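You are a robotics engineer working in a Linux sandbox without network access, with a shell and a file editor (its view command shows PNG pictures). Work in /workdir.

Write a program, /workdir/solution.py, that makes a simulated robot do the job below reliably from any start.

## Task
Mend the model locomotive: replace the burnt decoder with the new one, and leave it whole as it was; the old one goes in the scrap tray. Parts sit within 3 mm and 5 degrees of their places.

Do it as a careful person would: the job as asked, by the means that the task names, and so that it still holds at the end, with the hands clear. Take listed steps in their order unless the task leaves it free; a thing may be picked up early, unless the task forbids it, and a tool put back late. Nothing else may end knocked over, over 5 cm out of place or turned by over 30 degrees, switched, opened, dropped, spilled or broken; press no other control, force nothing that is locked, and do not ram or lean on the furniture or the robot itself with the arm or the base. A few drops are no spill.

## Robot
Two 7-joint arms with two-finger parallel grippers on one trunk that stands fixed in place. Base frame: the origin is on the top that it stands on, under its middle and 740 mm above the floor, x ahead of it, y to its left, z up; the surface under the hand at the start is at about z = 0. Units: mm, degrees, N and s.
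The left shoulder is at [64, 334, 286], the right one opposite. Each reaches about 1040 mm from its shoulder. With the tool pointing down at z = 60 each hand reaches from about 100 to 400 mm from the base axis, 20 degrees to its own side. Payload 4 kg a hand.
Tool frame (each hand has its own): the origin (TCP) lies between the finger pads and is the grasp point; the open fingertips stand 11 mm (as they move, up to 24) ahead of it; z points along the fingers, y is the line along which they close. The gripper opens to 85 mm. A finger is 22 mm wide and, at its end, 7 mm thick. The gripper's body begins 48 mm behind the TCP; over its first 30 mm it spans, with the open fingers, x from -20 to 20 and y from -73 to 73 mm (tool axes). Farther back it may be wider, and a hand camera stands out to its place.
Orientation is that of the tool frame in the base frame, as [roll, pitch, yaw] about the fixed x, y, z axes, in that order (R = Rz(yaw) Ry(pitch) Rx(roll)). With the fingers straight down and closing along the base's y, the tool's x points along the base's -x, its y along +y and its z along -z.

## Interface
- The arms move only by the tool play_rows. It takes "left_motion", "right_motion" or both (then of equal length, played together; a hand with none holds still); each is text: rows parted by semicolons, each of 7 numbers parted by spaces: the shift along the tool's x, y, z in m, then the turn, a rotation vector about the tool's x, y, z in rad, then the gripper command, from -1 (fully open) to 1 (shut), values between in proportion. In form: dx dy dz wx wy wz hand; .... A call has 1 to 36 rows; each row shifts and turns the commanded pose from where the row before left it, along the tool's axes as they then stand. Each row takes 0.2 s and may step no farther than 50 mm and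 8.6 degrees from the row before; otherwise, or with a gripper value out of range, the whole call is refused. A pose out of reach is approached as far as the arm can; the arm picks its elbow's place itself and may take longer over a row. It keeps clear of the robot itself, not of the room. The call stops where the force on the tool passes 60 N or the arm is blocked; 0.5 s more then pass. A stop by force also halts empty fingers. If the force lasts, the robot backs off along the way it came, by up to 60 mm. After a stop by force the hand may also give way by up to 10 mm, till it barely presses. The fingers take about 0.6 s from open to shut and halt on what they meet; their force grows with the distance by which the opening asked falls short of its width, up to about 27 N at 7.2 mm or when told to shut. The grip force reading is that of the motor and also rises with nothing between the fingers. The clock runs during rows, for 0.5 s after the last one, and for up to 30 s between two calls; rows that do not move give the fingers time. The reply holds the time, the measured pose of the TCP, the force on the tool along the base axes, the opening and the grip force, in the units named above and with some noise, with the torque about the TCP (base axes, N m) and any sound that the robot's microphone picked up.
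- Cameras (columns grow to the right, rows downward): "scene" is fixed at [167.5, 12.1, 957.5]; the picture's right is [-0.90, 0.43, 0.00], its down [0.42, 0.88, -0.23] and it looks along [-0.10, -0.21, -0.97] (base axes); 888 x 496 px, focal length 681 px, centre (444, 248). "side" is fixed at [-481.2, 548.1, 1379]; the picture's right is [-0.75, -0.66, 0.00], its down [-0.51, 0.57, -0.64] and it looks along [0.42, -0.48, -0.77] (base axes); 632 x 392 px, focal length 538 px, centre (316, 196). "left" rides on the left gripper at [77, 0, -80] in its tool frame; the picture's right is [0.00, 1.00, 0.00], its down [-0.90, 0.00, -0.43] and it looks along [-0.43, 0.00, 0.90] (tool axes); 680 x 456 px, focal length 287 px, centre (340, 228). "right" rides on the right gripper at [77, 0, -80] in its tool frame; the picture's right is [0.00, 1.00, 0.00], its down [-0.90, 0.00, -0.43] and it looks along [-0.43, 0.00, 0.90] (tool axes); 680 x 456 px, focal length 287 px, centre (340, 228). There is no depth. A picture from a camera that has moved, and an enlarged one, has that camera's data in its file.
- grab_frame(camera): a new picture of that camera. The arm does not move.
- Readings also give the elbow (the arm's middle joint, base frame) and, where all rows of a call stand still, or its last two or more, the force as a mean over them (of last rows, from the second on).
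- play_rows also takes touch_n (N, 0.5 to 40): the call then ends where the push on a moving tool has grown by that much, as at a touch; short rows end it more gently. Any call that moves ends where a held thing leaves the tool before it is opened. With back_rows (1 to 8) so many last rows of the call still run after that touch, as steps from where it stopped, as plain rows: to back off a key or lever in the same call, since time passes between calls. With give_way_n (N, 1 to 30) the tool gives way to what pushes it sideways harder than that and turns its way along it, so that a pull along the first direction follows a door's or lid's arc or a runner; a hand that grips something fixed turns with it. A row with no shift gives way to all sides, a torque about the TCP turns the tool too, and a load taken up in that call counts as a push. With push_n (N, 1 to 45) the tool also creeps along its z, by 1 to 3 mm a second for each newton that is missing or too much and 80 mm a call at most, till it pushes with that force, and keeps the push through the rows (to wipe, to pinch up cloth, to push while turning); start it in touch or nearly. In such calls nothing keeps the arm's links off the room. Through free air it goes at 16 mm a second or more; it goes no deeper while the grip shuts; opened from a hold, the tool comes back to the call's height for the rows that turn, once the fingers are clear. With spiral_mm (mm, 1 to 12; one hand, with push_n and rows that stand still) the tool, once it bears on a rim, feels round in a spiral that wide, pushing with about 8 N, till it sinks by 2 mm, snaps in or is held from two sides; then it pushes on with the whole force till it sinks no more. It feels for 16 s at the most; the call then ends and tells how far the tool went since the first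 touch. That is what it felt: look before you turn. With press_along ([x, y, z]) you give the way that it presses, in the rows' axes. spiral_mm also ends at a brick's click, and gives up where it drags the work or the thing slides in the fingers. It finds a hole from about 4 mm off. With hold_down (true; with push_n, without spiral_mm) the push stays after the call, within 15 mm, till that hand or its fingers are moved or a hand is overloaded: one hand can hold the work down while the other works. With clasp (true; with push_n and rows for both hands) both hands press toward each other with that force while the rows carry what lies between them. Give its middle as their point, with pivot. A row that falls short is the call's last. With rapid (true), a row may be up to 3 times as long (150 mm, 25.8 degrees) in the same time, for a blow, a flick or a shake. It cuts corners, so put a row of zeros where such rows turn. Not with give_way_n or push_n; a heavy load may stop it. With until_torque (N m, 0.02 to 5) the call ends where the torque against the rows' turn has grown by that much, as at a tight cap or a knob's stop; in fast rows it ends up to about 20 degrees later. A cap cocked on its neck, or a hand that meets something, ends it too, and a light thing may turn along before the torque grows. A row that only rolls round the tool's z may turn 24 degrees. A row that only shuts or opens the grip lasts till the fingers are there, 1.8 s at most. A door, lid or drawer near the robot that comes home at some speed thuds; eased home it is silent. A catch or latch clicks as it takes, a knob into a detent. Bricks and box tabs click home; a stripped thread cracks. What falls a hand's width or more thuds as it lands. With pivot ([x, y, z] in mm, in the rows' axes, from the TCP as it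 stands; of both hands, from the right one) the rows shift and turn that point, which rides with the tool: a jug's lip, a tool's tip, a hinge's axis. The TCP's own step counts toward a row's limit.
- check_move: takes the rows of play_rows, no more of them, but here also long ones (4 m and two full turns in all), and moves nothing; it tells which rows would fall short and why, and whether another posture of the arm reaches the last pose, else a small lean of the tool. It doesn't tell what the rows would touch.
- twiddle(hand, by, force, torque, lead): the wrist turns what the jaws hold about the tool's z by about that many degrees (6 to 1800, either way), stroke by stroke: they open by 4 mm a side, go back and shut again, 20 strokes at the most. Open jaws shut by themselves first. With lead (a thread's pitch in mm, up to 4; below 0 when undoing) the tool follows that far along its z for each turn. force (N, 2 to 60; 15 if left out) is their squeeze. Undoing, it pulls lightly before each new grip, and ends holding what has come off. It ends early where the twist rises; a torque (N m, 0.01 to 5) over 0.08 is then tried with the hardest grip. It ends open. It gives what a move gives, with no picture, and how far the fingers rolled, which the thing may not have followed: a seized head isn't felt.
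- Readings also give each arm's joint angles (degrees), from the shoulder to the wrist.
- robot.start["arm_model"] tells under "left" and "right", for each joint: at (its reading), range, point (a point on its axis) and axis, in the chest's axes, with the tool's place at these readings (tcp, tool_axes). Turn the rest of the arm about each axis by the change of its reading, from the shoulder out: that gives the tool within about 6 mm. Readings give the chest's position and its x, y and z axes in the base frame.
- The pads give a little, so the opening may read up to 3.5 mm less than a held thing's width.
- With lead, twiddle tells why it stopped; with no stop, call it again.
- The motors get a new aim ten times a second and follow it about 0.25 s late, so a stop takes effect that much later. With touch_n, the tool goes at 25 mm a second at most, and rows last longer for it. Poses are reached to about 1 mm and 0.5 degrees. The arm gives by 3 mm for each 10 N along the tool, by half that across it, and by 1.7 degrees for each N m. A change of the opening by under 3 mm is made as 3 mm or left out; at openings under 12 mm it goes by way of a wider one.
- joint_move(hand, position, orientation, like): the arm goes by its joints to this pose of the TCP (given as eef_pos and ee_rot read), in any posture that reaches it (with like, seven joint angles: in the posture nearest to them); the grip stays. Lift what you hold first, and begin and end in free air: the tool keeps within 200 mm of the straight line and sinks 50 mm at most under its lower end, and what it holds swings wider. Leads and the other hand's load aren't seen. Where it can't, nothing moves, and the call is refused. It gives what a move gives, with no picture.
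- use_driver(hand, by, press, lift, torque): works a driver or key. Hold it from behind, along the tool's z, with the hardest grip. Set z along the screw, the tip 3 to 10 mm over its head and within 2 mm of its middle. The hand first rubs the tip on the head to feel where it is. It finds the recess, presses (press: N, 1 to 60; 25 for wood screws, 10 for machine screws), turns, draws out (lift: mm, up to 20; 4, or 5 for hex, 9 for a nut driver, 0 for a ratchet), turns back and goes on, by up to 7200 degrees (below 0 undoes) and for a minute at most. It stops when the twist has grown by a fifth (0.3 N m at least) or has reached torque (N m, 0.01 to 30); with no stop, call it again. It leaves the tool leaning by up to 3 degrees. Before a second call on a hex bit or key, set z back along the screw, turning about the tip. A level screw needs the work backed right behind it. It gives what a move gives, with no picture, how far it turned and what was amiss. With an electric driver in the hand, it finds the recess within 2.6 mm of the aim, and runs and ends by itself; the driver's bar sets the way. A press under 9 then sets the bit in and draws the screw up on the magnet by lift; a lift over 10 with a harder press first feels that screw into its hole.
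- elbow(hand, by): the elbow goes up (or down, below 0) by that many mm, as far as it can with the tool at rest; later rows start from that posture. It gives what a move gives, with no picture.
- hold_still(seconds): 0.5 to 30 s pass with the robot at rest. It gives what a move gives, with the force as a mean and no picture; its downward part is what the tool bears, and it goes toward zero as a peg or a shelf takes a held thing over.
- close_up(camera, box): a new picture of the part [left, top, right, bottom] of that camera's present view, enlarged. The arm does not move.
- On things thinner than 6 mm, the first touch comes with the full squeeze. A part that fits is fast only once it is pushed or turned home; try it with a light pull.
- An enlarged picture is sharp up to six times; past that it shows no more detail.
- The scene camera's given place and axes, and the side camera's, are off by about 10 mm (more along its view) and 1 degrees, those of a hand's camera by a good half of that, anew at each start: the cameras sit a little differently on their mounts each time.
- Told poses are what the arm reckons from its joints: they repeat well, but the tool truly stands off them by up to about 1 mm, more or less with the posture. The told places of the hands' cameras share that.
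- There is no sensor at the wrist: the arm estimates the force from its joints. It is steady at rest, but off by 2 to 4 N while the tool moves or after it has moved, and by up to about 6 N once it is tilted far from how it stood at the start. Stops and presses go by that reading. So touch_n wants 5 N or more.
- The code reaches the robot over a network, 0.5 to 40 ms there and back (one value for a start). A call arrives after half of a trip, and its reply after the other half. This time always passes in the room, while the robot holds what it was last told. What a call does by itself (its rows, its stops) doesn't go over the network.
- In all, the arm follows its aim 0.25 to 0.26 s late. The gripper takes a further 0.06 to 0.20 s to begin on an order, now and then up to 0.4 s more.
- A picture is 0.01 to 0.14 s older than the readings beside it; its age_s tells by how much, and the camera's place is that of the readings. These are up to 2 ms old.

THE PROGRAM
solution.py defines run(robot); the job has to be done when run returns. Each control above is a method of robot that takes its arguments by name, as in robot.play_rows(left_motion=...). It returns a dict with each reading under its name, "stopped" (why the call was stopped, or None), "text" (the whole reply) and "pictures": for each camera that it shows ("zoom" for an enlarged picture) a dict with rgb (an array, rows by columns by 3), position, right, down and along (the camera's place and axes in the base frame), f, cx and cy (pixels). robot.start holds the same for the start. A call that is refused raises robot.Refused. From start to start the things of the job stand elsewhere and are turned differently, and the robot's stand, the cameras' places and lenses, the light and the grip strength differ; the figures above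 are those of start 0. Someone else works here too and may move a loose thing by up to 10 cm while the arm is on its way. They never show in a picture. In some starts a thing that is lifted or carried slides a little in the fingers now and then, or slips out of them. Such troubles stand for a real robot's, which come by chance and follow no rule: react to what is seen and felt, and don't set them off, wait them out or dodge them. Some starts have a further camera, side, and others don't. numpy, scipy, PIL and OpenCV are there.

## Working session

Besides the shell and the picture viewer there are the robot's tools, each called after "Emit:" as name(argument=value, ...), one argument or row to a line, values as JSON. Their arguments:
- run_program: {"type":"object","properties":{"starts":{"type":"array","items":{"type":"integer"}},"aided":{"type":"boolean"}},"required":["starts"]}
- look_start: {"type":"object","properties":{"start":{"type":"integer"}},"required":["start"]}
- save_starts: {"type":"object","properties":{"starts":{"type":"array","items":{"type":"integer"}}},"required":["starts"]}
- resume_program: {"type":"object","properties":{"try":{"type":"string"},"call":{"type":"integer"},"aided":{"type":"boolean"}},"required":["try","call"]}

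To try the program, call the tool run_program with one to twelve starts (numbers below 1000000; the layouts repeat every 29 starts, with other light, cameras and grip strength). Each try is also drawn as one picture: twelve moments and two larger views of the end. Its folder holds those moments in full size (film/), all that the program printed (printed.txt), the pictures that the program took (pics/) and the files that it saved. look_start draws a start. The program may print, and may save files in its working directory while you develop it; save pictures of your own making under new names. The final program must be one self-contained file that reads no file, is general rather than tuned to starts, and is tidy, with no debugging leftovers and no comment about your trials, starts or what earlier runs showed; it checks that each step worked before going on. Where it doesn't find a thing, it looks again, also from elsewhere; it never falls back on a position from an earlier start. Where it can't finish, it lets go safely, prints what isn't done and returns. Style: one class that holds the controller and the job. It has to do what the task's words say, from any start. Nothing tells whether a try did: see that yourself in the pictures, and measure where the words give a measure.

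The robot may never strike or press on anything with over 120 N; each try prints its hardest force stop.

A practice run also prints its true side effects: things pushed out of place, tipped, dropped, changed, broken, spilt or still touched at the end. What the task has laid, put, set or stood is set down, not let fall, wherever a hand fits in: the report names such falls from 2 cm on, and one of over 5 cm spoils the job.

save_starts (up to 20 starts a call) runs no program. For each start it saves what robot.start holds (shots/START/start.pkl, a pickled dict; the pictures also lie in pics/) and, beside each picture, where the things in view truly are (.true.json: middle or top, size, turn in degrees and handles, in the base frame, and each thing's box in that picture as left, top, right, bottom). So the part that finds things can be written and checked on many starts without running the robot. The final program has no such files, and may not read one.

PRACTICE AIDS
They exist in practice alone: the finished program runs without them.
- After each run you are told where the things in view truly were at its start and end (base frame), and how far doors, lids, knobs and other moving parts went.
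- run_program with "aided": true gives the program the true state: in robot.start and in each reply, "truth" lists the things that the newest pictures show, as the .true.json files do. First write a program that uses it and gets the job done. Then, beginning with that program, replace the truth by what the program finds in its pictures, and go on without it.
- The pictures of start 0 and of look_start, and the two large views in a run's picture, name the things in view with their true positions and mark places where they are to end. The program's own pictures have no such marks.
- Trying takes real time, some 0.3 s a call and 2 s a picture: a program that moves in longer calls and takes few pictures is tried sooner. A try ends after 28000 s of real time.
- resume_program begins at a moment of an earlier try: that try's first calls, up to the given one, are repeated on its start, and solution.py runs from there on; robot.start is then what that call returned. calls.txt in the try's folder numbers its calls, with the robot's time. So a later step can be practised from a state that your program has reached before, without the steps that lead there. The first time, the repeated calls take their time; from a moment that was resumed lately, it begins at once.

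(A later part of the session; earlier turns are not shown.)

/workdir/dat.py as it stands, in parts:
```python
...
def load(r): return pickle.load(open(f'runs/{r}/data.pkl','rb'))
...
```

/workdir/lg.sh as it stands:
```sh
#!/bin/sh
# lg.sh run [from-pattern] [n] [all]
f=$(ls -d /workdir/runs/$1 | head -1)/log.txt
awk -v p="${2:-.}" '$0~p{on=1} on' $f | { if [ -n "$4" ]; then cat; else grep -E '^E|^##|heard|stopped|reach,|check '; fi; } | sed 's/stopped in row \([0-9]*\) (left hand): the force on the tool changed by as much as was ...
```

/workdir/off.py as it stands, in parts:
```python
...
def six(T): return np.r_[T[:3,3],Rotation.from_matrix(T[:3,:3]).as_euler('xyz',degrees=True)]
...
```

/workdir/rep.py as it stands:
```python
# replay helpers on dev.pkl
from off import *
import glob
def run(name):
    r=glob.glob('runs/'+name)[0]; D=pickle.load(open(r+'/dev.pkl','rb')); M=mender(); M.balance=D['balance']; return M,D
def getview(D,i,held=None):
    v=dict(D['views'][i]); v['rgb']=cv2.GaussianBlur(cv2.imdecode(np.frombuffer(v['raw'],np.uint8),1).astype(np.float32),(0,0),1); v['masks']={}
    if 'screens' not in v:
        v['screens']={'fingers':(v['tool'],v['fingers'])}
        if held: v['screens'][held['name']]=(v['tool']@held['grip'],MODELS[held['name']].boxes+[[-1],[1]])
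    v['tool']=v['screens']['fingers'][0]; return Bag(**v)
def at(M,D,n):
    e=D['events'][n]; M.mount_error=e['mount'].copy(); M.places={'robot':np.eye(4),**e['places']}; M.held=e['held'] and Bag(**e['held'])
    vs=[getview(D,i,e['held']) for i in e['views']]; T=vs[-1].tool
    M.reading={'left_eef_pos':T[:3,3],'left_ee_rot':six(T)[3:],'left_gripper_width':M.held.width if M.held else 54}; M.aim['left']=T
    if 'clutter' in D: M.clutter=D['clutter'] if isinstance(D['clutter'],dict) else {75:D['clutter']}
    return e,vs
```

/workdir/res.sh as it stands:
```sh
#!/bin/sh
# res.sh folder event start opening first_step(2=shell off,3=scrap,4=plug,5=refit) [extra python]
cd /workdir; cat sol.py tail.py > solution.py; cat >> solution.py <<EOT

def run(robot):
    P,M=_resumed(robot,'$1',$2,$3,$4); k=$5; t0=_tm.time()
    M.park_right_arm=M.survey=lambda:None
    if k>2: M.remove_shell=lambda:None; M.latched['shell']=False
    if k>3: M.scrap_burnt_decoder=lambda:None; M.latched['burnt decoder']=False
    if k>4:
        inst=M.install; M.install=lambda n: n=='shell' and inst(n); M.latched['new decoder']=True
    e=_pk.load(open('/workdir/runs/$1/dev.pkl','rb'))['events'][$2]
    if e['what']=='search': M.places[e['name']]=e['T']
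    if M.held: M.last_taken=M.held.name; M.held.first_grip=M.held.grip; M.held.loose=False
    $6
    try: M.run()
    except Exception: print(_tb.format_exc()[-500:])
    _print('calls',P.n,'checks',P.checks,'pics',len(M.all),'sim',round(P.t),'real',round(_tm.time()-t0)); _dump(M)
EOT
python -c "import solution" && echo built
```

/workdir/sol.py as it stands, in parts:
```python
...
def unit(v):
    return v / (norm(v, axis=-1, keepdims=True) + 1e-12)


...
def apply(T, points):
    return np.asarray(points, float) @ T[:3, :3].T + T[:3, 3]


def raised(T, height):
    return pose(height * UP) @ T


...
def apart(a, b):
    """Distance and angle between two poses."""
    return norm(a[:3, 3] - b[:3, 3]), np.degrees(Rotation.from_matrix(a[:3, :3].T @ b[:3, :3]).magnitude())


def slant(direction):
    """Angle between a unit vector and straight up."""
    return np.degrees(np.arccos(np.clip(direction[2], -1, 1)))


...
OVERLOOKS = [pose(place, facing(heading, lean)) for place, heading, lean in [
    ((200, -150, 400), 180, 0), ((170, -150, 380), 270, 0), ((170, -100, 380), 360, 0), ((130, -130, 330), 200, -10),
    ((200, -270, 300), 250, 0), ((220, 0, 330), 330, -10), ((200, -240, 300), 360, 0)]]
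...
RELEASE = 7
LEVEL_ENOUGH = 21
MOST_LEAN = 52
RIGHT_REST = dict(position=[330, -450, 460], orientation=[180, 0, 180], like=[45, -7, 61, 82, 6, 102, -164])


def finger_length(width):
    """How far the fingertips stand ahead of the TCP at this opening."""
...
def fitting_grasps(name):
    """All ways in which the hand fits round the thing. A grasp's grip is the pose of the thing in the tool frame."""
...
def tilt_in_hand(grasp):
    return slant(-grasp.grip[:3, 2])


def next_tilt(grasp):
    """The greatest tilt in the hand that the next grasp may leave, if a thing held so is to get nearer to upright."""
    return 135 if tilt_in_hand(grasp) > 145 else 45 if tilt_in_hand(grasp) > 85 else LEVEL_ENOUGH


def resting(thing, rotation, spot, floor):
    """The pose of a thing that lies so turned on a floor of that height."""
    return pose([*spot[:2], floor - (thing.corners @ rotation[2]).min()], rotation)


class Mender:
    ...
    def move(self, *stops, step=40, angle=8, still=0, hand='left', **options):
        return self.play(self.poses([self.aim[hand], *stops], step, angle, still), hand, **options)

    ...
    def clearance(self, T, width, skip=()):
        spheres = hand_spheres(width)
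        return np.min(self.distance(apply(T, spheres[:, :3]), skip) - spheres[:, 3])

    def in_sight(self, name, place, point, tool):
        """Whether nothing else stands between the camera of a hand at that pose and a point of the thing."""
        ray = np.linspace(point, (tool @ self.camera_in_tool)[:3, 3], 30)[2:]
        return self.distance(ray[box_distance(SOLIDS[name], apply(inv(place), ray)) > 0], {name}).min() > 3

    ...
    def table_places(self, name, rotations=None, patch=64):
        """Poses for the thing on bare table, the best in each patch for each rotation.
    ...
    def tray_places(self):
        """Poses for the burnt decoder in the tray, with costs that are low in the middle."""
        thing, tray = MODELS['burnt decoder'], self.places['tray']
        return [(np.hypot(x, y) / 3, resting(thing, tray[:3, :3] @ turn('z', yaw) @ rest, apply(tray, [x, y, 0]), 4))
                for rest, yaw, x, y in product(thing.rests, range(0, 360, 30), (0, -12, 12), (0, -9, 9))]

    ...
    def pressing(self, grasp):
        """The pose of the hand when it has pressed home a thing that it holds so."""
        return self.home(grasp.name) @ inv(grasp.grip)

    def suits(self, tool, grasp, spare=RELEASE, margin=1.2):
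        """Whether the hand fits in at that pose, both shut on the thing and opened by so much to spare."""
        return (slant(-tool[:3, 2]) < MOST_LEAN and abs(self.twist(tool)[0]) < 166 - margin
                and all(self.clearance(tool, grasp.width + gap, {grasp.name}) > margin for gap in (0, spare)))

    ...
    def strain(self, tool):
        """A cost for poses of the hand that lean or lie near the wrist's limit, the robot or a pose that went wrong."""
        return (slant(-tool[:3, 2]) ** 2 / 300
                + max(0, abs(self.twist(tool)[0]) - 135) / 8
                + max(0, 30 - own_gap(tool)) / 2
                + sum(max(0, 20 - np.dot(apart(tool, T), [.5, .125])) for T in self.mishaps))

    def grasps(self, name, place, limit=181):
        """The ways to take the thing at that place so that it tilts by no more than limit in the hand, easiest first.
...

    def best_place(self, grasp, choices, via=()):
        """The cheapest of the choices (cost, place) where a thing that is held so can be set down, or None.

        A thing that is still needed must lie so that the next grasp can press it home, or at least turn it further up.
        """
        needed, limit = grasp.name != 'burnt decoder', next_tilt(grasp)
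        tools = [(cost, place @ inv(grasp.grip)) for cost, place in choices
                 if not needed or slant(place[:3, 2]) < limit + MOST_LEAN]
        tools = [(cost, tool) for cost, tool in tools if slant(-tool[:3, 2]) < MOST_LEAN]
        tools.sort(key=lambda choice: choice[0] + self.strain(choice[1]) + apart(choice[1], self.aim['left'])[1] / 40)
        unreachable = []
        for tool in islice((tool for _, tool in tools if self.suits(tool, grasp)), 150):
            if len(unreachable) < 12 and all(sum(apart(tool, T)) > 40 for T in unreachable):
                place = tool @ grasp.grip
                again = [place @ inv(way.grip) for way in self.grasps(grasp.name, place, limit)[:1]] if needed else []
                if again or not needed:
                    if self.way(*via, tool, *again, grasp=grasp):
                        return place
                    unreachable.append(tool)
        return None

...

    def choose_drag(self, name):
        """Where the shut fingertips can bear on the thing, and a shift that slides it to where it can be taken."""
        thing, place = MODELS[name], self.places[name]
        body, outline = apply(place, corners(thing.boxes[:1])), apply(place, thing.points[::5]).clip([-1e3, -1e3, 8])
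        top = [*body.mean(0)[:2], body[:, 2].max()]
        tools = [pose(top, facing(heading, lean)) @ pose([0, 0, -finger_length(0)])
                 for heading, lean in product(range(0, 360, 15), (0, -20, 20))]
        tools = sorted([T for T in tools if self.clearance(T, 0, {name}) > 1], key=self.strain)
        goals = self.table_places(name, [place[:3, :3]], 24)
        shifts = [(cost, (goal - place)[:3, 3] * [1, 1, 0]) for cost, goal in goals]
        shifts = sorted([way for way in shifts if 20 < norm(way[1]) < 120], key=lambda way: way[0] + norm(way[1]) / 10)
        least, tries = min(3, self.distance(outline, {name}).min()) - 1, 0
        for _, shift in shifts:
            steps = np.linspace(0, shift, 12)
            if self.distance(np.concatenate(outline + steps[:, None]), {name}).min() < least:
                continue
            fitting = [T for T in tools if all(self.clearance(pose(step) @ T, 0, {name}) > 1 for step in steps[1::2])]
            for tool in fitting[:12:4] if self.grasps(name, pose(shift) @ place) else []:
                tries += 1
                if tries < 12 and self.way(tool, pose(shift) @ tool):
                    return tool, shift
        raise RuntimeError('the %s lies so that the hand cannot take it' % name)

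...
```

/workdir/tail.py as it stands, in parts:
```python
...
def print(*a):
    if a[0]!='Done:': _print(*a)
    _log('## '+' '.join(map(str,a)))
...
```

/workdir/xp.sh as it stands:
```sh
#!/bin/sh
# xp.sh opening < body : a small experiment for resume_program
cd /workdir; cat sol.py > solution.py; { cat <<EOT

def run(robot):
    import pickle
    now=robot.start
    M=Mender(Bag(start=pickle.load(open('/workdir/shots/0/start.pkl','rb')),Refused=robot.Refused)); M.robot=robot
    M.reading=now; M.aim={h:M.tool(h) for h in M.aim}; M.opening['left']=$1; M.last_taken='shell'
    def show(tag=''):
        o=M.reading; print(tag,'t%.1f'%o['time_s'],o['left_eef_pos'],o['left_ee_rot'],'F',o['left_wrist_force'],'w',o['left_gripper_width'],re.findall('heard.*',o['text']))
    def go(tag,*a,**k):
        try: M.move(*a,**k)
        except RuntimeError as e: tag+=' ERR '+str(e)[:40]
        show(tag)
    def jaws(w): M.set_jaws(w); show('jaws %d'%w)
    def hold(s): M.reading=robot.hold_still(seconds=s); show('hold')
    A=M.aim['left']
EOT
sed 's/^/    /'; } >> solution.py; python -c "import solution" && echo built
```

```bash
cd /workdir && ./lg.sh 048_start13 . 200 | grep -E 'shell|Setback|Done' | cut -c1-150 | head -50
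```

```text
## Done: parking the right arm
## Done: finding the things
E0 search shell [163.8 -107.5 31.1 88.9 -1.9 -178.6] v[0, 1, 2] like 0.89 cpu 11 tr[165, -79, 31] y-179.0 t90
E1 search shell [164.2 -107.8 31.1 89.7 0.2 -178.9] v[3, 4] like 0.80 cpu 8 tr[165, -79, 31] y-179.0 t90
## Setback: there was no room to take the shell
E2 search shell [159.9 -44.3 54.9 179.2 8.3 176.2] v[5, 6] like 0.84 cpu 5 tr[165, -45, 25] y176.0 t172
E3 search shell [159.6 -44.2 54.5 -179.6 8.2 176.4] v[7, 8] like 0.83 cpu 4 tr[165, -45, 25] y176.0 t172
## Done: taking the shell off
## Done: putting the burnt in the scrap tray
## Done: plugging the new in
E24 search shell [159.4 -44.4 54.8 179.9 8.4 176.3] v[32, 33] like 0.82 cpu 4 tr[165, -45, 25] y176.0 t172
## Setback: there was no room to take the shell
E25 search shell [159.3 -44.0 54.7 179.8 8.4 176.3] v[34, 35] like 0.84 cpu 5 tr[165, -45, 25] y176.0 t172
E26 search shell [159.4 -44.2 54.8 -180.0 8.3 176.3] v[36, 37] like 0.82 cpu 4 tr[165, -45, 25] y176.0 t172
## Setback: there was no room to take the shell
E27 search shell [159.4 -44.1 54.7 179.8 8.3 176.3] v[38, 39] like 0.84 cpu 5 tr[165, -45, 25] y176.0 t172
E28 search shell [159.4 -44.1 54.6 -179.8 8.3 176.3] v[40, 41] like 0.81 cpu 4 tr[165, -45, 25] y176.0 t172
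## Setback: there was no room to take the shell
E29 search shell [159.4 -44.1 54.9 179.7 8.1 176.3] v[42, 43] like 0.84 cpu 5 tr[165, -45, 25] y176.0 t172
E30 search shell [159.6 -44.3 54.5 -179.7 8.2 176.3] v[44, 45] like 0.82 cpu 4 tr[165, -45, 25] y176.0 t172
## Setback: there was no room to take the shell
E31 search shell [159.3 -44.1 54.8 179.8 8.2 176.3] v[46, 47] like 0.84 cpu 4 tr[165, -45, 25] y176.0 t172
E32 search shell [159.5 -44.0 54.3 -179.5 8.1 176.4] v[48, 49] like 0.82 cpu 4 tr[165, -45, 25] y176.0 t172
## Setback: there was no room to take the shell
E33 search shell [159.4 -44.2 54.3 179.6 8.3 176.3] v[50, 51] like 0.84 cpu 5 tr[165, -45, 25] y176.0 t172
E34 search shell [159.3 -44.4 55.0 -179.9 8.3 176.3] v[52, 53] like 0.82 cpu 4 tr[165, -45, 25] y176.0 t172
## Setback: there was no room to take the shell
E35 search shell [159.4 -44.3 54.3 179.6 8.3 176.3] v[54, 55] like 0.84 cpu 5 tr[165, -45, 25] y176.0 t172
E36 search shell [159.3 -44.2 54.7 -179.9 8.3 176.3] v[56, 57] like 0.81 cpu 4 tr[165, -45, 25] y176.0 t172
## Setback: there was no room to take the shell
E37 search shell [159.4 -44.2 54.5 179.8 8.5 176.2] v[58, 59] like 0.84 cpu 5 tr[165, -45, 25] y176.0 t172
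E38 search shell [159.6 -44.1 54.5 -179.5 8.1 176.4] v[60, 61] like 0.81 cpu 4 tr[165, -45, 25] y176.0 t172
## Setback: there was no room to take the shell
## Not done: putting the shell back on
```

View /workdir/runs/048_start13/film.png

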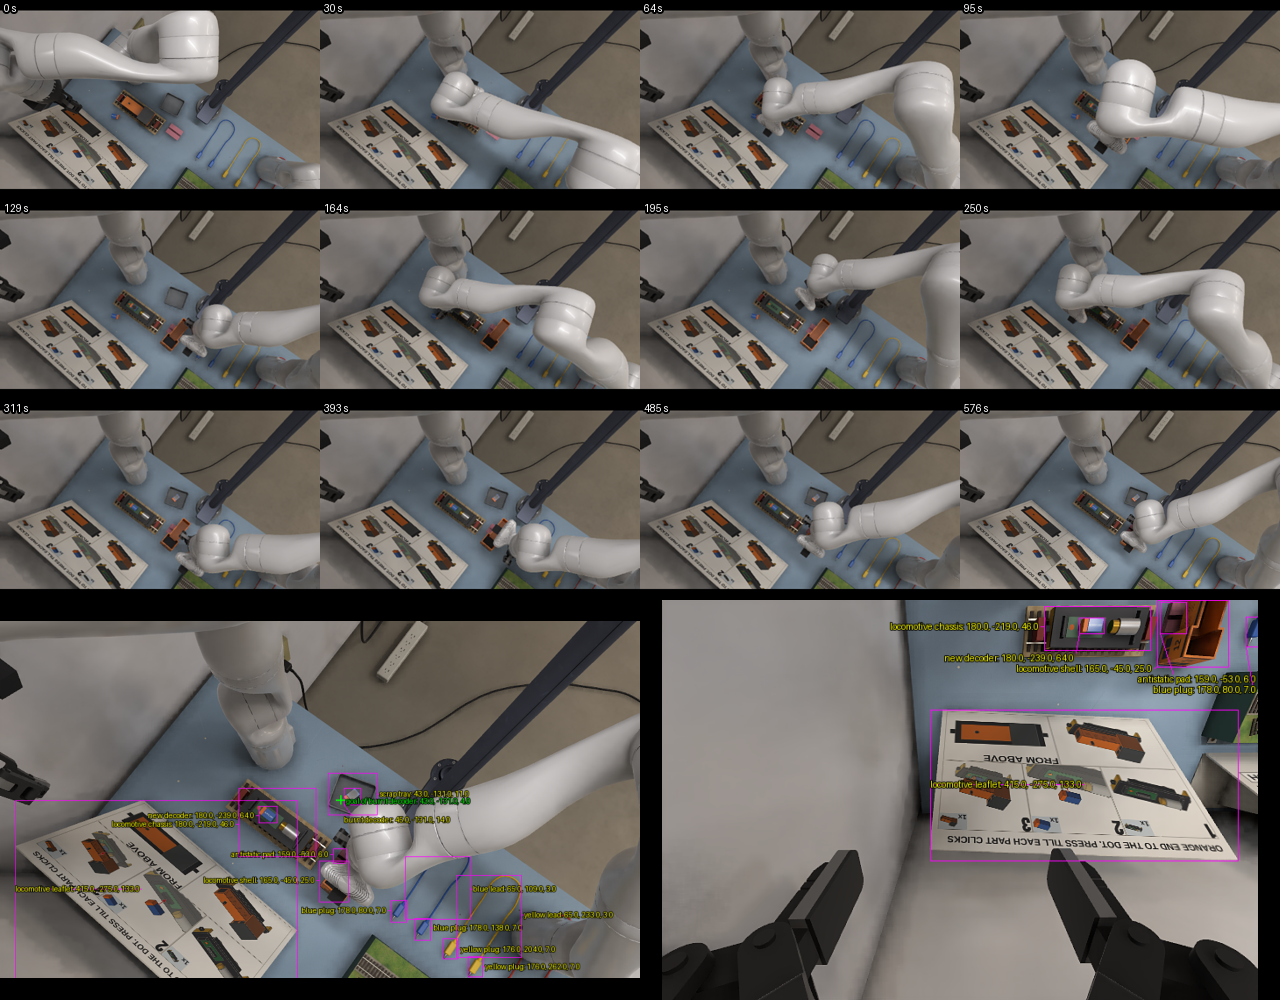

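```bash
cd /workdir && cat > t42.py <<'E'
from rep import *
import warnings; warnings.simplefilter('ignore')
M,D=run('048_start13')
print([(g.width,tuple(g.spot),round(tilt_in_hand(g))) for g in fitting_grasps('shell')][::1][:0])
from collections import defaultdict
d=defaultdict(list)
for g in fitting_grasps('shell'): d[tuple(g.spot)].append(round(tilt_in_hand(g)))
for k,v in d.items(): print(k,sorted(v)[::2])
for n in (1,24):
    e,vs=at(M,D,n); P=e['T']
    M.overviews=[getview(D,i) for i in (0,1,2)]
    M.way=lambda *a,**k:True
    M.latched={k:False for k in M.latched}
    name='shell'
    M.places[name]=P; ch=M.table_places(name); print(n,len(ch),{r:sum(abs(slant(c[1][:3,2])-r)<10 for c in ch) for r in (0,90,174)})
    for g in sorted(M.grasps(name,P),key=next_tilt)[:10]:
        t=time.time(); p=M.best_place(g,ch)
        print(g.width,round(tilt_in_hand(g)),round(g.cost,1),np.round(six(P@inv(g.grip))),None if p is None else np.round(six(p)),round(time.time()-t))
E
python t42.py; grep -B12 -m1 'no room to take' runs/048_start13/log.txt | cut -c1-200
```

```text
[]
(3, 0, 19) [0, 10, 20, 160, 170, 170, 180]
(50, 0, 22) [0, 10, 10, 20, 20, 30, 40, 50, 60, 70, 80, 90, 100, 110, 120, 130, 140, 150, 160, 160, 170, 170, 180]
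(-42, 0, 42) [0, 10, 10, 20, 20, 30, 30, 40, 40, 50, 60, 70, 80, 90, 100, 110]
(-42.4, 0, 51.5) [0, 10, 10, 20, 20, 30, 30, 40, 40, 50, 50, 60, 60, 70, 70, 80, 80]
1 1731 {0: np.int64(262), 90: np.int64(1210), 174: np.int64(259)}
46 60 23.0 [ 205.  -48.   44. -180.  -30.  -89.] None 0
46 50 23.3 [ 205.  -46.   42. -180.  -40.  -89.] [192.  20.  -0.   0.   0. 180.] 1
46 70 23.3 [ 206.  -51.   45. -180.  -20.  -89.] None 0
46 80 24.3 [ 206.  -53.   46. -180.  -10.  -89.] None 0
46 40 30.8 [ 205.  -45.   45. -180.  -50.  -89.] [200.  20.   0.   0.   0. 165.] 0
24 1752 {0: np.int64(271), 90: np.int64(1218), 174: np.int64(263)}
38 170 30.0 [ 159.  -44.   43. -180.    2.   -4.] None 1
38 180 32.3 [ 158.  -44.   43. -180.   -8.   -4.] None 1
38 170 35.0 [159. -44.  43. 180.  -2. 176.] None 1
38 160 40.5 [ 116.  -42.   38. -180.   12.   -4.] None 1
38 170 40.5 [ 157.  -44.   43. -180.  -18.   -4.] None 1
38 170 42.3 [ 114.  -41.   38. -180.    2.   -4.] None 1
38 180 49.1 [158. -44.  43. 180.   8. 176.] None 1
38 160 51.2 [116. -42.  38. 180. -12. 176.] None 1
38 180 53.1 [ 111.  -41.   38. -180.   -8.   -4.] None 1
  9   t84 p14 [170.4 -100.0 379.4] [179.9 0.1 0.0] F[-1.3 -0.3 -0.9] w54.2  
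E0 search shell [163.8 -107.5 31.1 88.9 -1.9 -178.6] v[0, 1, 2] like 0.89 cpu 11 truth [165.0, -79.0, 31.0] y-179.0 t90
 13   t97 p8 [155.2 -74.8 149.3] [179.9 0.1 0.0] F[-0.8 0.9 0.3] w54.2  
 17   t100 p14 [155.0 -75.2 148.6] [180.0 0.0 -89.9] F[-0.9 1.4 0.5] w54.2  
E1 search shell [164.2 -107.8 31.1 89.7 0.2 -178.9] v[3, 4] like 0.80 cpu 8 truth [165.0, -79.0, 31.0] y-179.0 t90
 20   check left hand would fall short: row 2, 3 (row 2: joint 4 at its end (1 is at the shoulder); short by 42.0 mm and 0.0 degrees; no clear posture reaches the last pose from here
 23   check left hand would fall short: row 1, 2, 3 (row 1: joint 4 at its end (1 is at the shoulder); short by 15.0 mm and 10.0 degrees; no clear posture reaches the last pose from 
 25   t114 p1 [154.9 -75.2 148.6] [-180.0 0.0 -89.8] F[-0.8 1.4 0.6] w0.0  
 27   t118 p15 [141.2 -90.2 84.5] [-180.0 0.3 0.0] F[-0.8 0.4 2.0] w0.0  
 28   t121 p13 [141.4 -90.7 73.7] [-180.0 0.3 0.0] F[-1.5 0.9 3.2] w0.0 T5 stopped in row 12 (left hand): the force on the tool changed by as much as was asked; the commanded pose now lies on the row'
 29   t127 p28 [114.0 12.4 70.8] [-179.9 0.0 -0.1] F[-0.1 -0.3 1.0] w0.0  
 30   t129 p6 [114.6 12.5 111.1] [-180.0 0.0 -0.1] F[0.0 0.5 -0.7] w0.0  
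## Setback: there was no room to take the shell
```

```bash
cd /workdir && cat > t43.py <<'E'
from rep import *
import warnings; warnings.simplefilter('ignore')
M,D=run('048_start13')
e,vs=at(M,D,24); P=e['T']
M.overviews=[getview(D,i) for i in (0,1,2)]
M.latched={k:False for k in M.latched}
name='shell'; M.places[name]=P; ch=[c for c in M.table_places(name) if slant(c[1][:3,2])>150]
ch.sort(key=lambda c:c[0])
for c,p in ch[:40:4]:
    out=[]
    for way in fitting_grasps(name):
        tool=p@inv(way.grip)
        if tilt_in_hand(way)<145 and slant(-tool[:3,2])<52:
            g=Bag(name=name,grip=way.grip,width=way.width)
            out.append('%d/%d c%.0f s%d'%(round(tilt_in_hand(way)),round(slant(-tool[:3,2])),M.clearance(tool,45,{name}),M.in_sight(name,p,apply(p,way.spot),tool)))
    print(round(c),np.round(six(p)),out)
E
python t43.py
```

```text
4 [152.  28.  55. 180.   6.   0.] ['140/46 c-14 s1', '140/46 c-14 s1']
10 [192.  20.  55. 180.   6. 180.] ['140/46 c-54 s1', '140/46 c-56 s0']
11 [272.  12.  55. 180.   6. 180.] ['140/46 c-60 s1', '140/46 c-60 s1']
12 [256.  -4.  55. 180.   6. -30.] ['140/46 c-75 s1', '140/46 c-98 s0']
13 [192.  20.  55. 180.   6. -15.] ['140/46 c-37 s1', '140/46 c-37 s1']
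15 [320.  -4.  55. 180.   6.  15.] ['140/46 c-6 s1', '140/46 c-6 s1']
16 [ 328.   -4.   55. -180.    6. -165.] ['140/46 c13 s1', '140/46 c-2 s1']
17 [248.  -4.  55. 180.   6. -30.] ['140/46 c-76 s1', '140/46 c-91 s0']
18 [320.  -4.  55. 180.   6.   0.] ['140/46 c-13 s1', '140/46 c-13 s1']
19 [312.   4.  55. 180.   6.  15.] ['140/46 c-6 s1', '140/46 c-6 s1']
```

```bash
cd /workdir && python - <<'E'
s=open('sol.py').read()
def rep(old,new):
    global s
    assert s.count(old)==1,(s.count(old),old)
    s=s.replace(old,new)
a=s.index("def next_tilt"); b=s.index("def resting(")
s=s[:a]+s[b:]
rep("""LEVEL_ENOUGH = 21
MOST_LEAN = 52
""","""MOST_LEAN = 52
# A thing can be pressed home if it tilts this little in the hand; one that has fallen over gets there by steps.
LEVEL_ENOUGH = 21
TILT_STEPS = (LEVEL_ENOUGH, 45, 55, 135, 145)
""")
a=s.index("    def best_place"); b=s.index("    def choose_drag")
s=s[:a]+'''    def place_for(self, grasp, choices, limit, via=()):
        """The cheapest of the choices (cost, place) where a thing that is held so can be set down, or None.

        A thing that is still needed must lie so that the next grasp can bring its tilt in the hand within the limit.
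        """
        needed = grasp.name != 'burnt decoder'
        tools = [(cost, place @ inv(grasp.grip)) for cost, place in choices
                 if not needed or slant(place[:3, 2]) < limit + MOST_LEAN]
        tools = [(cost, tool) for cost, tool in tools if slant(-tool[:3, 2]) < MOST_LEAN]
        if not tools or limit > max(LEVEL_ENOUGH, tilt_in_hand(grasp)) or (via and not self.way(*via)):
            return None
        tools.sort(key=lambda choice: choice[0] + self.strain(choice[1]) + apart(choice[1], self.aim['left'])[1] / 40)
        unreachable = []
        for tool in islice((tool for _, tool in tools if self.suits(tool, grasp)), 150):
            if len(unreachable) < 12 and all(sum(apart(tool, T)) > 40 for T in unreachable):
                place = tool @ grasp.grip
                again = [place @ inv(way.grip) for way in self.grasps(grasp.name, place, limit)[:1]] if needed else []
                if again or not needed:
                    if self.way(*via, tool, *again, grasp=grasp):
                        return place
                    unreachable.append(tool)
        return None

    def best_place(self, grasp, choices):
        """The place that gets a thing that is held so furthest toward its goal, or None."""
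        places = (self.place_for(grasp, choices, limit) for limit in TILT_STEPS)
        return next((place for place in places if place is not None), None)

    def choose_grasp(self, name):
        """A grasp in which the thing can go to its goal, or else to a place where it can be taken better, or None."""
        place, scrap = self.places[name], name == 'burnt decoder'
        for grasp in [] if scrap else self.grasps(name, place, LEVEL_ENOUGH)[:8]:
            if self.way(place @ inv(grasp.grip), self.pressing(grasp), grasp=grasp):
                return grasp
        choices = self.tray_places() if scrap else self.table_places(name)
        others = [grasp for grasp in self.grasps(name, place) if grasp.central or not self.latched[name]]
        for limit, grasp in product(TILT_STEPS[:1] if scrap else TILT_STEPS, others[:40]):
            if self.place_for(grasp, choices, limit, [place @ inv(grasp.grip)]) is not None:
                return grasp
        return None

'''+s[b:]
rep("""        shifts = sorted([way for way in shifts if 20 < norm(way[1]) < 120], key=lambda way: way[0] + norm(way[1]) / 10)
""","""        # Dragged sideways, a thing tends to roll over.
        shifts = sorted([way for way in shifts if 20 < norm(way[1]) < 120],
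                        key=lambda way: way[0] + norm(way[1]) / 10 - 30 * (unit(way[1]) @ place[:3, 0]) ** 2)
""")
open('sol.py','w').write(s)
E
awk 'length>120' sol.py; OMP_NUM_THREADS=1 timeout 570 python -u t41.py 2 shell 30 046_start208 046_start202 046_start205 046_start207
```

```text
start208 (165,3) rest3 yaw220: g38/50>0 g38/20 OK cpu10
start208 (131,15) rest3 yaw282: g38/60>90 g38/50>0 g38/20 OK cpu18
start208 (180,18) rest4 yaw206: g38/170>174 g38/140>90 g38/50>0 g38/20 OK cpu35
start202 (70,-62) rest3 yaw175: g38/50>0 g38/0 OK cpu9
start205 (203,36) rest1 yaw346: g46/50>0 g38/0 OK cpu9
start207 (288,-36) rest3 yaw293: g38/40>0 g38/0 OK cpu9
start207 (264,-38) rest1 yaw238: STUCK cpu5
start207 (263,-75) rest2 yaw289: g46/70>90 g46/50>0 g38/0 OK cpu17
start207 (231,-145) rest1 yaw101: g46/70>90 g46/50>0 g38/0 OK cpu18
start207 (62,-233) rest3 yaw4: g55/50>0 g38/0 OK cpu9
start207 (217,0) rest3 yaw224: g38/50>0 g38/0 OK cpu9
start207 (267,-216) rest3 yaw143: g38/70>90 g38/50>0 g38/0 OK cpu18
```

```bash
cd /workdir && ./res.sh 025_start13 11 13 0 2 "M.latched['shell']=False; del M.places['shell']"
```

```text
built
```

Emit:
resume_program(
  try="025_start13",
  call=35,
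  aided=true,
)

```text
start 13: the program ran to its end; ended at 370 s after 227 calls; force stops 0; side effects: none; picture: runs/049_start13/film.png
truly, at the start (base frame, mm): new decoder middle [254.0, -288.0, 10.0], turned 112.0 degrees; locomotive shell middle [180.0, -219.0, 79.0], turned -90.0 degrees; scrap top [75.0, -128.0, 4.0], turned -82.0 degrees; locomotive leaflet middle [415.0, -275.0, 133.0], turned -93.0 degrees; locomotive chassis middle [180.0, -220.0, 46.0], turned -90.0 degrees
truly, at the end (base frame, mm): new decoder middle [137.0, 28.0, 10.0], turned 106.0 degrees; locomotive shell middle [281.0, -3.0, 26.0], turned -17.0 degrees; burnt decoder middle [44.0, -132.0, 14.0], turned -165.0 degrees; scrap top [43.0, -131.0, 4.0], turned -74.0 degrees; locomotive chassis middle [179.0, -219.0, 46.0], turned -90.0 degrees; antistatic pad middle [159.0, -55.0, 6.0], turned -90.0 degrees; scrap tray middle [43.0, -131.0, 11.0], turned -74.0 degrees; blue plug middle [178.0, 80.0, 7.0], turned -90.0 degrees; locomotive leaflet middle [415.0, -275.0, 133.0], turned -93.0 degrees; blue plug middle [178.0, 138.0, 7.0], turned -90.0 degrees; blue lead middle [65.0, 109.0, 3.0]; yellow plug middle [176.0, 204.0, 7.0], turned -90.0 degrees
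Setback: the arm fell short of its aim
Setback: stopped in row 6 (left hand): the held thing left the tool; the commanded pose is now the measured one
Setback: the arm fell short of its aim
Setback: the arm fell short of its aim
Setback: the arm fell short of its aim
Setback: the arm fell short of its aim
Setback: the arm fell short of its aim
Setback: the arm fell short of its aim
Setback: the arm fell short of its aim
Not done: plugging the new decoder in; putting the shell back on
calls 227 checks 76 pics 37 sim 370 real 579
```

```bash
cd /workdir && ./lg.sh 049_start13 . 200 | cut -c1-190 | head -75
```

```text
## Done: parking the right arm
## Done: finding the things
E0 search shell [164.2 -105.8 28.6 84.5 -0.7 -178.4] v[0, 1, 2] like 0.86 cpu 12 tr[165, -79, 31] y-179.0 t90
E1 search shell [164.3 -107.9 31.1 89.6 0.1 -178.9] v[3, 4] like 0.80 cpu 8 tr[165, -79, 31] y-179.0 t90
 19   check row 2, 3 (row 2: joint 4 at its end (1 is at the shoulder); short by 32.0 mm and 0.0 degrees
 20   check row 1, 2, 3 (row 1: joint 4 at its end (1 is at the shoulder); short by 15.0 mm and 10.0 degrees
## pick shell w46 tool [206 -49 44 -180 -30 -89]
E2 track shell [164.1 -108.0 30.7 89.8 -0.9 -178.9] v[5] share 0.89 tr[165, -79, 31] y-179.0 t90
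E3 track shell [164.4 -108.1 30.9 89.8 -0.5 -178.8] v[6] share 0.84 tr[165, -79, 31] y-179.0 t90
E4 grip shell [163.8 -108.2 60.4 89.8 -0.9 -178.7] v[7] in hand [45.7 43.4 39.3 60.0 0.3 89.7] tr[164, -79, 60] y-179.0 t90
E5 grip shell [287.0 29.3 57.0 88.2 0.0 -15.5] v[8] in hand [44.7 41.5 43.6 58.3 0.6 90] tr[280, 0, 59] y-15.0 t86
E6 grip shell [288.3 28.2 61.6 90.0 0.0 -15] v[9] in hand [44.8 41.5 43.6 58.3 0.6 90] tr[281, -1, 62] y-15.0 t87
## Done: taking the shell off
E7 search burnt [178.8 -239.0 63.6 0.5 -0.8 -89.4] v[10, 11] like 0.72 cpu 13 tr[180, -239, 64] y-90.0 t0
E8 board chassis [179.1 -219.0 50.8 -0.1 -0.1 -90.1] v[10, 11] share 0.83 tr[180, -219, 46] y-90.0 t0
## pick burnt w18 tool [179 -239 87 180 -0 -90]
E9 track burnt [179.1 -239.3 64.3 -0.0 0.1 -90.2] v[12] share 0.83 tr[180, -239, 64] y-90.0 t0
E10 track burnt [179.0 -239.5 64.4 -0.1 0.1 -89.7] v[13] share 0.71 tr[180, -239, 64] y-90.0 t0
## Setback: the arm fell short of its aim
E11 search burnt [180.8 -238.1 68.7 -12.3 -1.1 -89.8] v[14, 15] like 0.74 cpu 10 tr[182, -239, 68] y-90.0 t12
 86   check row 3, 4, 5, 6 (row 3: joint 7 at its end (1 is at the shoulder); short by 1.0 mm and 4.0 degrees ALT
## pick burnt w30 tool [185 -238 90 179 12 0]
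E12 track burnt [180.2 -238.5 68.0 -12.1 -1.0 -88.5] v[16] share 0.81 tr[182, -239, 68] y-90.0 t12
E13 track burnt [179.8 -238.6 67.9 -12.0 -1.2 -88.3] v[17] share 0.85 tr[182, -239, 68] y-90.0 t12
 97   t224 p1 [185.1 -238.0 91.1] [178.8 12.3 1.8] F[0.3 1.3 2.2] w30.4  heard: pop
E14 grip burnt [178.5 -238.8 97.0 -12.9 -1.3 -87.7] v[18] in hand [-0.9 -0.2 22.8 -0.5 0.2 89.8] tr[181, -239, 98] y-89.0 t13
E15 grip burnt [74.3 -128.4 49.9 -0.1 0.1 -81.2] v[19] in hand [-1.0 -0.2 22.7 -0.5 0.3 89.8] tr[76, -128, 51] y-82.0 t1
E16 traycheck tray [74.1 -123.2 0.0 0.0 0.0 103.3] v[20] share 0.16 tr[43, -131, 11] y-74.0 t0
E17 flat tray [43.4 -130.8 0.0 0.0 0.0 105.5] v[21, 22] True tr[43, -131, 11] y-74.0 t0
E18 grip burnt [42.1 -131.3 48.2 -0.2 -0.3 -164.2] v[23] in hand [-0.4 0.5 24.3 -0.5 0.5 89.6] tr[43, -133, 49] y-165.0 t0
E19 traycheck tray [43.9 -130.7 0.0 0.0 0.0 105.6] v[24] share 0.73 tr[43, -131, 11] y-74.0 t0
E20 search burnt [43.4 -132.2 14.9 1.7 -0.8 -164.2] v[25, 26] like 0.82 cpu 10 tr[44, -132, 14] y-165.0 t0
## Done: putting the burnt in the scrap tray
E21 search new [253.1 -287.3 10.9 -0.3 0.8 112.4] v[27, 28] like 0.87 cpu 3 tr[254, -288, 10] y112.0 t0
140   check row 7, 8, 9 (row 7: joint 7 at its end (1 is at the shoulder); short by 27.0 mm and 65.0 degrees ALT
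141   check row 1, 2, 3, 4, 5 (row 1: joint 7 at its end (1 is at the shoulder); short by 4.0 mm and 16.0 degrees ALT
   ... 6 checks
## pick new w30 tool [253 -287 33 179 -0 22]
E22 track new [252.2 -287.6 9.7 -0.2 -0.0 112.4] v[29] share 0.94 tr[254, -288, 10] y112.0 t0
E23 track new [252.2 -287.5 9.6 0.5 -0.4 111.9] v[30] share 0.90 tr[254, -288, 10] y112.0 t0
E24 grip new [251.2 -286.7 38.7 -1.5 -1.1 112] v[31] in hand [-1.0 -0.8 22.8 -1.8 1.0 -90] tr[253, -287, 40] y112.0 t0
163   check row 5, 6, 7, 8 (row 5: joint 6, 7 at its end (1 is at the shoulder); short by 1.0 mm and 49.0 degrees ALT
E25 grip new [136.5 27.9 41.8 -0.7 -0.8 103.5] v[32] in hand [-1.1 -1.3 25.5 -2.3 1.6 -88.8] tr[139, 27, 43] y105.0 t2
E26 search new [137.8 27.1 10.7 0.4 -0.1 106.1] v[33, 34] like 0.90 cpu 3 tr[139, 27, 10] y106.0 t0
185   check row 7, 8, 9 (row 7: joint 7 at its end (1 is at the shoulder); short by 71.0 mm and 51.0 degrees ALT
186   check row 7, 8, 9 (row 7: joint 6, 7 at its end (1 is at the shoulder); short by 71.0 mm and 51.0 degrees ALT
   ... 3 checks
## pick new w30 tool [138 27 32 -180 0 16]
E27 track new [137.0 27.0 9.3 0.3 -0.8 105.4] v[35] share 0.99 tr[139, 27, 10] y106.0 t0
E28 track new [137.3 27.2 9.8 -0.2 -0.9 105.4] v[36] share 0.91 tr[139, 27, 10] y106.0 t0
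202   t349 p6 [137.6 26.9 61.7] [-179.0 -0.1 15.6] F[-1.0 1.3 -0.3] w0.0  stopped in row 6 (left hand): the held thing left the tool
## Setback: stopped in row 6 (left hand): the held thing left the tool
207   check row 3, 4 (row 3: joint 6, 7 at its end (1 is at the shoulder); short by 97.0 mm and 54.0 degrees ALT
208   t358 p27 [181.3 -100.5 318.4] [-179.7 -0.2 -126] F[-0.7 1.6 0.6] w53.9  left hand out of reach, approached as far as the arm can: row 19 (row 19: joint 6, 7 at its end (
## Setback: the arm fell short of its aim
210   check row 1, 2 (row 1: joint 6, 7 at its end (1 is at the shoulder); short by 97.0 mm and 53.0 degrees ALT
211   t360 p9 [181.2 -100.4 318.5] [-179.6 -0.1 -126] F[-0.7 1.3 0.4] w53.9  left hand out of reach, approached as far as the arm can: row 1 (row 1: joint 6, 7 at its end (1 i
## Setback: the arm fell short of its aim
213   check row 1, 2 (row 1: joint 6, 7 at its end (1 is at the shoulder); short by 97.0 mm and 53.0 degrees ALT
214   t362 p9 [179.7 -99.9 318.7] [-179.6 -0.1 -126.5] F[-0.6 1.6 0.9] w53.9  left hand out of reach, approached as far as the arm can: row 1 (row 1: joint 6, 7 at its end (1 
## Setback: the arm fell short of its aim
216   check row 1, 2 (row 1: joint 6, 7 at its end (1 is at the shoulder); short by 98.0 mm and 53.0 degrees ALT
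217   t364 p9 [179.0 -99.0 319.3] [-179.1 -0.3 -126.5] F[-0.8 1.6 0.6] w53.9  left hand out of reach, approached as far as the arm can: row 1 (row 1: joint 6, 7 at its end (1 
## Setback: the arm fell short of its aim
219   check row 1, 2 (row 1: joint 6, 7 at its end (1 is at the shoulder); short by 98.0 mm and 53.0 degrees ALT
220   t365 p9 [179.0 -99.1 319.2] [-179.1 -0.3 -127] F[-1.3 1.4 0.6] w53.9  left hand out of reach, approached as far as the arm can: row 1 (row 1: joint 6, 7 at its end (1 is
## Setback: the arm fell short of its aim
222   check row 1, 2 (row 1: joint 6, 7 at its end (1 is at the shoulder); short by 98.0 mm and 52.0 degrees ALT
223   t367 p9 [177.5 -98.9 319.5] [-179.2 -0.7 -127.4] F[-0.4 2.1 1.1] w53.9  left hand out of reach, approached as far as the arm can: row 1 (row 1: joint 6, 7 at its end (1 
## Setback: the arm fell short of its aim
225   check row 1, 2 (row 1: joint 6, 7 at its end (1 is at the shoulder); short by 98.0 mm and 52.0 degrees ALT
226   t369 p9 [176.6 -98.8 319.3] [-179.2 -0.6 -127.4] F[-0.8 1.9 0.9] w53.9  left hand out of reach, approached as far as the arm can: row 1 (row 1: joint 6, 7 at its end (1 
## Setback: the arm fell short of its aim
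## Not done: plugging the new in; putting the shell back on
```

```bash
cd /workdir && awk '/^E10 /,/^E11 /' runs/049_start13/log.txt | cut -c1-250; awk '/^E28 /,/ 211 |^211 /' runs/049_start13/log.txt | cut -c1-330
```

```text
E10 track burnt decoder [179.0 -239.5 64.4 -0.1 0.1 -89.7] v[13] share 0.71 truth [180.0, -239.0, 64.0] y-90.0 t0
 68   t184 p2 [178.9 -239.7 87.4] [-179.9 -0.3 -89.8] F[-0.2 0.6 0.6] w30.1  
 69   t184 p1 [179.4 -239.8 87.5] [-179.9 -0.4 -89.8] F[0.9 -1.5 0.4] w18.0  
 70   t186 p7 [179.3 -235.0 89.1] [179.8 -9.2 -89.7] F[2.1 -1.9 2.7] w18.0  
 71   t190 p13 [178.6 -234.3 96.9] [179.8 -9.0 -89.7] F[-1.6 0.6 0.5] w18.3  
 72   t192 p10 [178.4 -240.0 93.8] [-179.8 -0.3 -90.0] F[-0.9 3.6 10.3] w18.3  
## Setback: the arm fell short of its aim
 73   t193 h1 [178.4 -240.0 93.7] [-179.8 -0.3 -90.0] F[-1.0 3.4 9.7] w18.3  
 74   t195 p1 [178.4 -240.0 93.9] [-179.8 -0.3 -90.0] F[-0.9 2.2 0.9] w25.1  
 75   t198 p7 [178.4 -239.1 133.0] [-179.8 -0.3 -90.0] F[-0.8 1.1 -1.1] w25.1 T40 
 76   t198 p2 [178.9 -218.3 133.5] [-179.8 -0.4 -90.0] F[-0.7 0.5 -0.5] w25.1  
 77   t200 p1 [179.2 -218.4 133.5] [179.9 0.0 -90.0] F[-0.9 0.3 -0.2] w53.9  
 80   t202 p8 [178.4 -241.1 170.7] [-180.0 0.1 -44.6] F[-1.1 0.9 0.4] w53.9  
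 84   t205 p14 [178.4 -241.2 171.0] [-179.9 -0.1 45.3] F[0.4 0.1 1.0] w53.9  
E11 search burnt decoder [180.8 -238.1 68.7 -12.3 -1.1 -89.8] v[14, 15] like 0.74 cpu 10 truth [182.0, -239.0, 68.0] y-90.0 t12
E28 track new decoder [137.3 27.2 9.8 -0.2 -0.9 105.4] v[36] share 0.91 truth [139.0, 27.0, 10.0] y106.0 t0
198   t344 p2 [137.1 26.4 32.6] [-179.0 -0.1 15.6] F[0.8 0.5 1.6] w41.9  
199   t345 p2 [136.5 27.4 31.4] [-178.9 -0.1 15.6] F[0.6 0.5 1.6] w41.9  
200   t346 p2 [137.9 27.0 31.3] [-178.9 -0.1 15.6] F[-0.1 0.6 0.9] w41.9  
201   t348 p1 [137.8 27.0 31.2] [-179.0 -0.1 15.6] F[0.1 0.7 1.2] w30.1  
202   t349 p6 [137.6 26.9 61.7] [-179.0 -0.1 15.6] F[-1.0 1.3 -0.3] w0.0  stopped in row 6 (left hand): the held thing left the tool; the commanded pose is now the measured one
## Setback: stopped in row 6 (left hand): the held thing left the tool; the commanded pose is now the measured one
203   t350 h1 [137.5 26.9 61.6] [-178.9 -0.1 15.6] F[-0.9 1.1 -0.6] w0.0  
204   t351 p1 [137.5 26.9 61.5] [-178.9 -0.1 15.6] F[-1.0 1.3 -0.6] w36.9  
205   t353 p5 [136.9 27.3 106.6] [-179.0 -0.1 15.6] F[0.2 0.8 -0.2] w36.9  
206   t354 p1 [137.0 27.3 106.4] [-179.0 -0.1 15.6] F[0.3 0.8 0.0] w53.9  
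207   check left hand would fall short: row 3, 4 (row 3: joint 6, 7 at its end (1 is at the shoulder); short by 97.0 mm and 54.0 degrees; another posture of the arm reaches the last 
208   t358 p27 [181.3 -100.5 318.4] [-179.7 -0.2 -126.0] F[-0.7 1.6 0.6] w53.9  left hand out of reach, approached as far as the arm can: row 19 (row 19: joint 6, 7 at its end (1 is at the shoulder); short by 13.0 mm and 7.0 degrees)
## Setback: the arm fell short of its aim
209   t359 h1 [181.2 -100.4 318.6] [-179.6 -0.1 -126.0] F[-0.8 1.5 0.7] w53.9  
210   check left hand would fall short: row 1, 2 (row 1: joint 6, 7 at its end (1 is at the shoulder); short by 97.0 mm and 53.0 degrees; another posture of the arm reaches the last 
211   t360 p9 [181.2 -100.4 318.5] [-179.6 -0.1 -126.0] F[-0.7 1.3 0.4] w53.9  left hand out of reach, approached as far as the arm can: row 1 (row 1: joint 6, 7 at its end (1 is at the shoulder); short by 14.0 mm and 7.0 degrees)
```

```bash
cd /workdir && python - <<'E'
import pickle
D=pickle.load(open('runs/049_start13/dev.pkl','rb'))
for i in (13,14,15,16,17,18,19): print(i,[(k,t['centre'],t['yaw'],t['tilt']) for k,t in D['views'][i]['truth'].items() if k in('locomotive chassis','burnt decoder')])
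E
head -3 runs/049_start13/calls.txt; grep -n '' runs/049_start13/calls.txt | sed -n '238,243p'; python - <<'E'
import pickle
s=pickle.load(open('/workdir/shots/0/start.pkl','rb')); print([k for k in s])
E
```

```text
13 [('burnt decoder', [180.0, -239.0, 64.0], -90.0, 0), ('locomotive chassis', [180.0, -219.0, 46.0], -90.0, 0)]
14 [('burnt decoder', [182.0, -239.0, 68.0], -90.0, 12), ('locomotive chassis', [179.0, -219.0, 46.0], -90.0, 0)]
15 [('burnt decoder', [182.0, -239.0, 68.0], -90.0, 12), ('locomotive chassis', [179.0, -219.0, 46.0], -90.0, 0)]
16 [('burnt decoder', [182.0, -239.0, 68.0], -90.0, 12), ('locomotive chassis', [179.0, -219.0, 46.0], -90.0, 0)]
17 [('burnt decoder', [182.0, -239.0, 68.0], -90.0, 12), ('locomotive chassis', [179.0, -219.0, 46.0], -90.0, 0)]
18 [('burnt decoder', [181.0, -239.0, 98.0], -89.0, 13), ('locomotive chassis', [179.0, -219.0, 46.0], -90.0, 0)]
19 [('burnt decoder', [76.0, -128.0, 51.0], -82.0, 1), ('locomotive chassis', [179.0, -219.0, 46.0], -90.0, 0)]
1 1.5 s play_rows
2 2.5 s elbow
3 3.3 s elbow
238:238 350.2 s hold_still
239:239 351.3 s play_rows
240:240 352.8 s play_rows
241:241 353.7 s play_rows
242:242 353.8 s check_move
243:243 358.2 s play_rows
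['stopped', 'text', 'time_s', 'left_eef_pos', 'left_ee_rot', 'left_wrist_force', 'left_torque', 'left_gripper_width', 'left_gripper_force', 'left_joint angles', 'left_elbow', 'right_eef_pos', 'right_ee_rot', 'right_wrist_force', 'right_torque', 'right_gripper_width', 'right_gripper_force', 'right_joint angles', 'right_elbow', 'chest position', 'chest axes', 'pictures', 'arm_model']
```

```bash
cd /workdir && ./xp.sh 54 <<'E'
def J(t): print(t,np.round(M.reading['left_joint angles']),np.round(M.reading['left_elbow']),np.round(M.reading['left_eef_pos']),np.round(M.reading['left_ee_rot']),round(M.reading['time_s']))
J('now')
M.move(raised(A,150)); J('up')
T=M.tool()
try:
    M.reading=robot.joint_move(hand='left',position=[170,-150,380],orientation=[180,0,-90],like=[85,25,10,65,-5,90,20]); J('joint'); print(M.reading['text'][-300:])
except robot.Refused as e: print('refused',e)
M.aim['left']=M.tool()
for T in OVERLOOKS[:3]: M.move(T); J('o')
E
```

```text
built
```

Emit:
resume_program(
  try="049_start13",
  call=241,
  aided=true,
)

```text
start 13: the program ran to its end; ended at 374 s after 5 calls; force stops 0; side effects: none; picture: runs/050_start13/film.png
truly, at the start (base frame, mm): new decoder middle [254.0, -288.0, 10.0], turned 112.0 degrees; locomotive shell middle [180.0, -219.0, 79.0], turned -90.0 degrees; scrap top [75.0, -128.0, 4.0], turned -82.0 degrees; locomotive leaflet middle [415.0, -275.0, 133.0], turned -93.0 degrees; locomotive chassis middle [180.0, -220.0, 46.0], turned -90.0 degrees
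truly, at the end (base frame, mm): new decoder middle [269.0, -271.0, 9.0], turned 107.0 degrees; locomotive shell middle [281.0, -3.0, 26.0], turned -16.0 degrees; burnt decoder middle [42.0, -125.0, 12.0], turned -163.0 degrees; scrap top [43.0, -131.0, 4.0], turned -74.0 degrees; locomotive chassis middle [180.0, -219.0, 46.0], turned -90.0 degrees; antistatic pad middle [159.0, -55.0, 6.0], turned -90.0 degrees; scrap tray middle [43.0, -131.0, 11.0], turned -74.0 degrees; blue plug middle [178.0, 80.0, 7.0], turned -90.0 degrees; locomotive leaflet middle [415.0, -275.0, 133.0], turned -93.0 degrees; blue plug middle [178.0, 138.0, 7.0], turned -90.0 degrees; blue lead middle [65.0, 109.0, 3.0]
now [  59.   52.  -35.   61. -151.  -77.   68.] [236.  53. 550.] [ 231. -238.  160.] [-178.   -2.   21.] 349
up [  62.   48.  -36.   40. -153. -100.   74.] [208.  59. 572.] [ 232. -239.  310.] [-178.   -1.   21.] 350
joint [83. 25. 11. 61. -5. 94. 17.] [ 88. 154. 667.] [ 170. -150.  380.] [180.  -0. -90.] 366
 1.4, -0.1]
right_torque: [-0.41, 0.42, 0.02]
right_gripper_width: 85.2
right_gripper_force: 0.0
right_joint angles: [-117.6, -6.0, -81.6, 78.6, -6.1, 102.2, -145.3]
right_elbow: [74.0, -281.1, 703.8]
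chest position: [-0.1, -0.1, 285.9]
chest axes: [[1.0, 0.0, 0.0], [0.0, 1.0, 0.0], [0.0, 0.0, 1.0]]
o [ 69.  28.  -9.  54.   4.  99. 103.] [134. 152. 660.] [ 201. -150.  400.] [ 180.    0. -180.] 368
o [81. 25.  8. 60. -3. 95. 16.] [ 93. 152. 666.] [ 170. -150.  380.] [180.   0. -90.] 371
o [ 92.  18.  25.  72.  -8.  91. -69.] [ 61. 194. 684.] [ 170. -100.  380.] [-180.    0.    0.] 374
```

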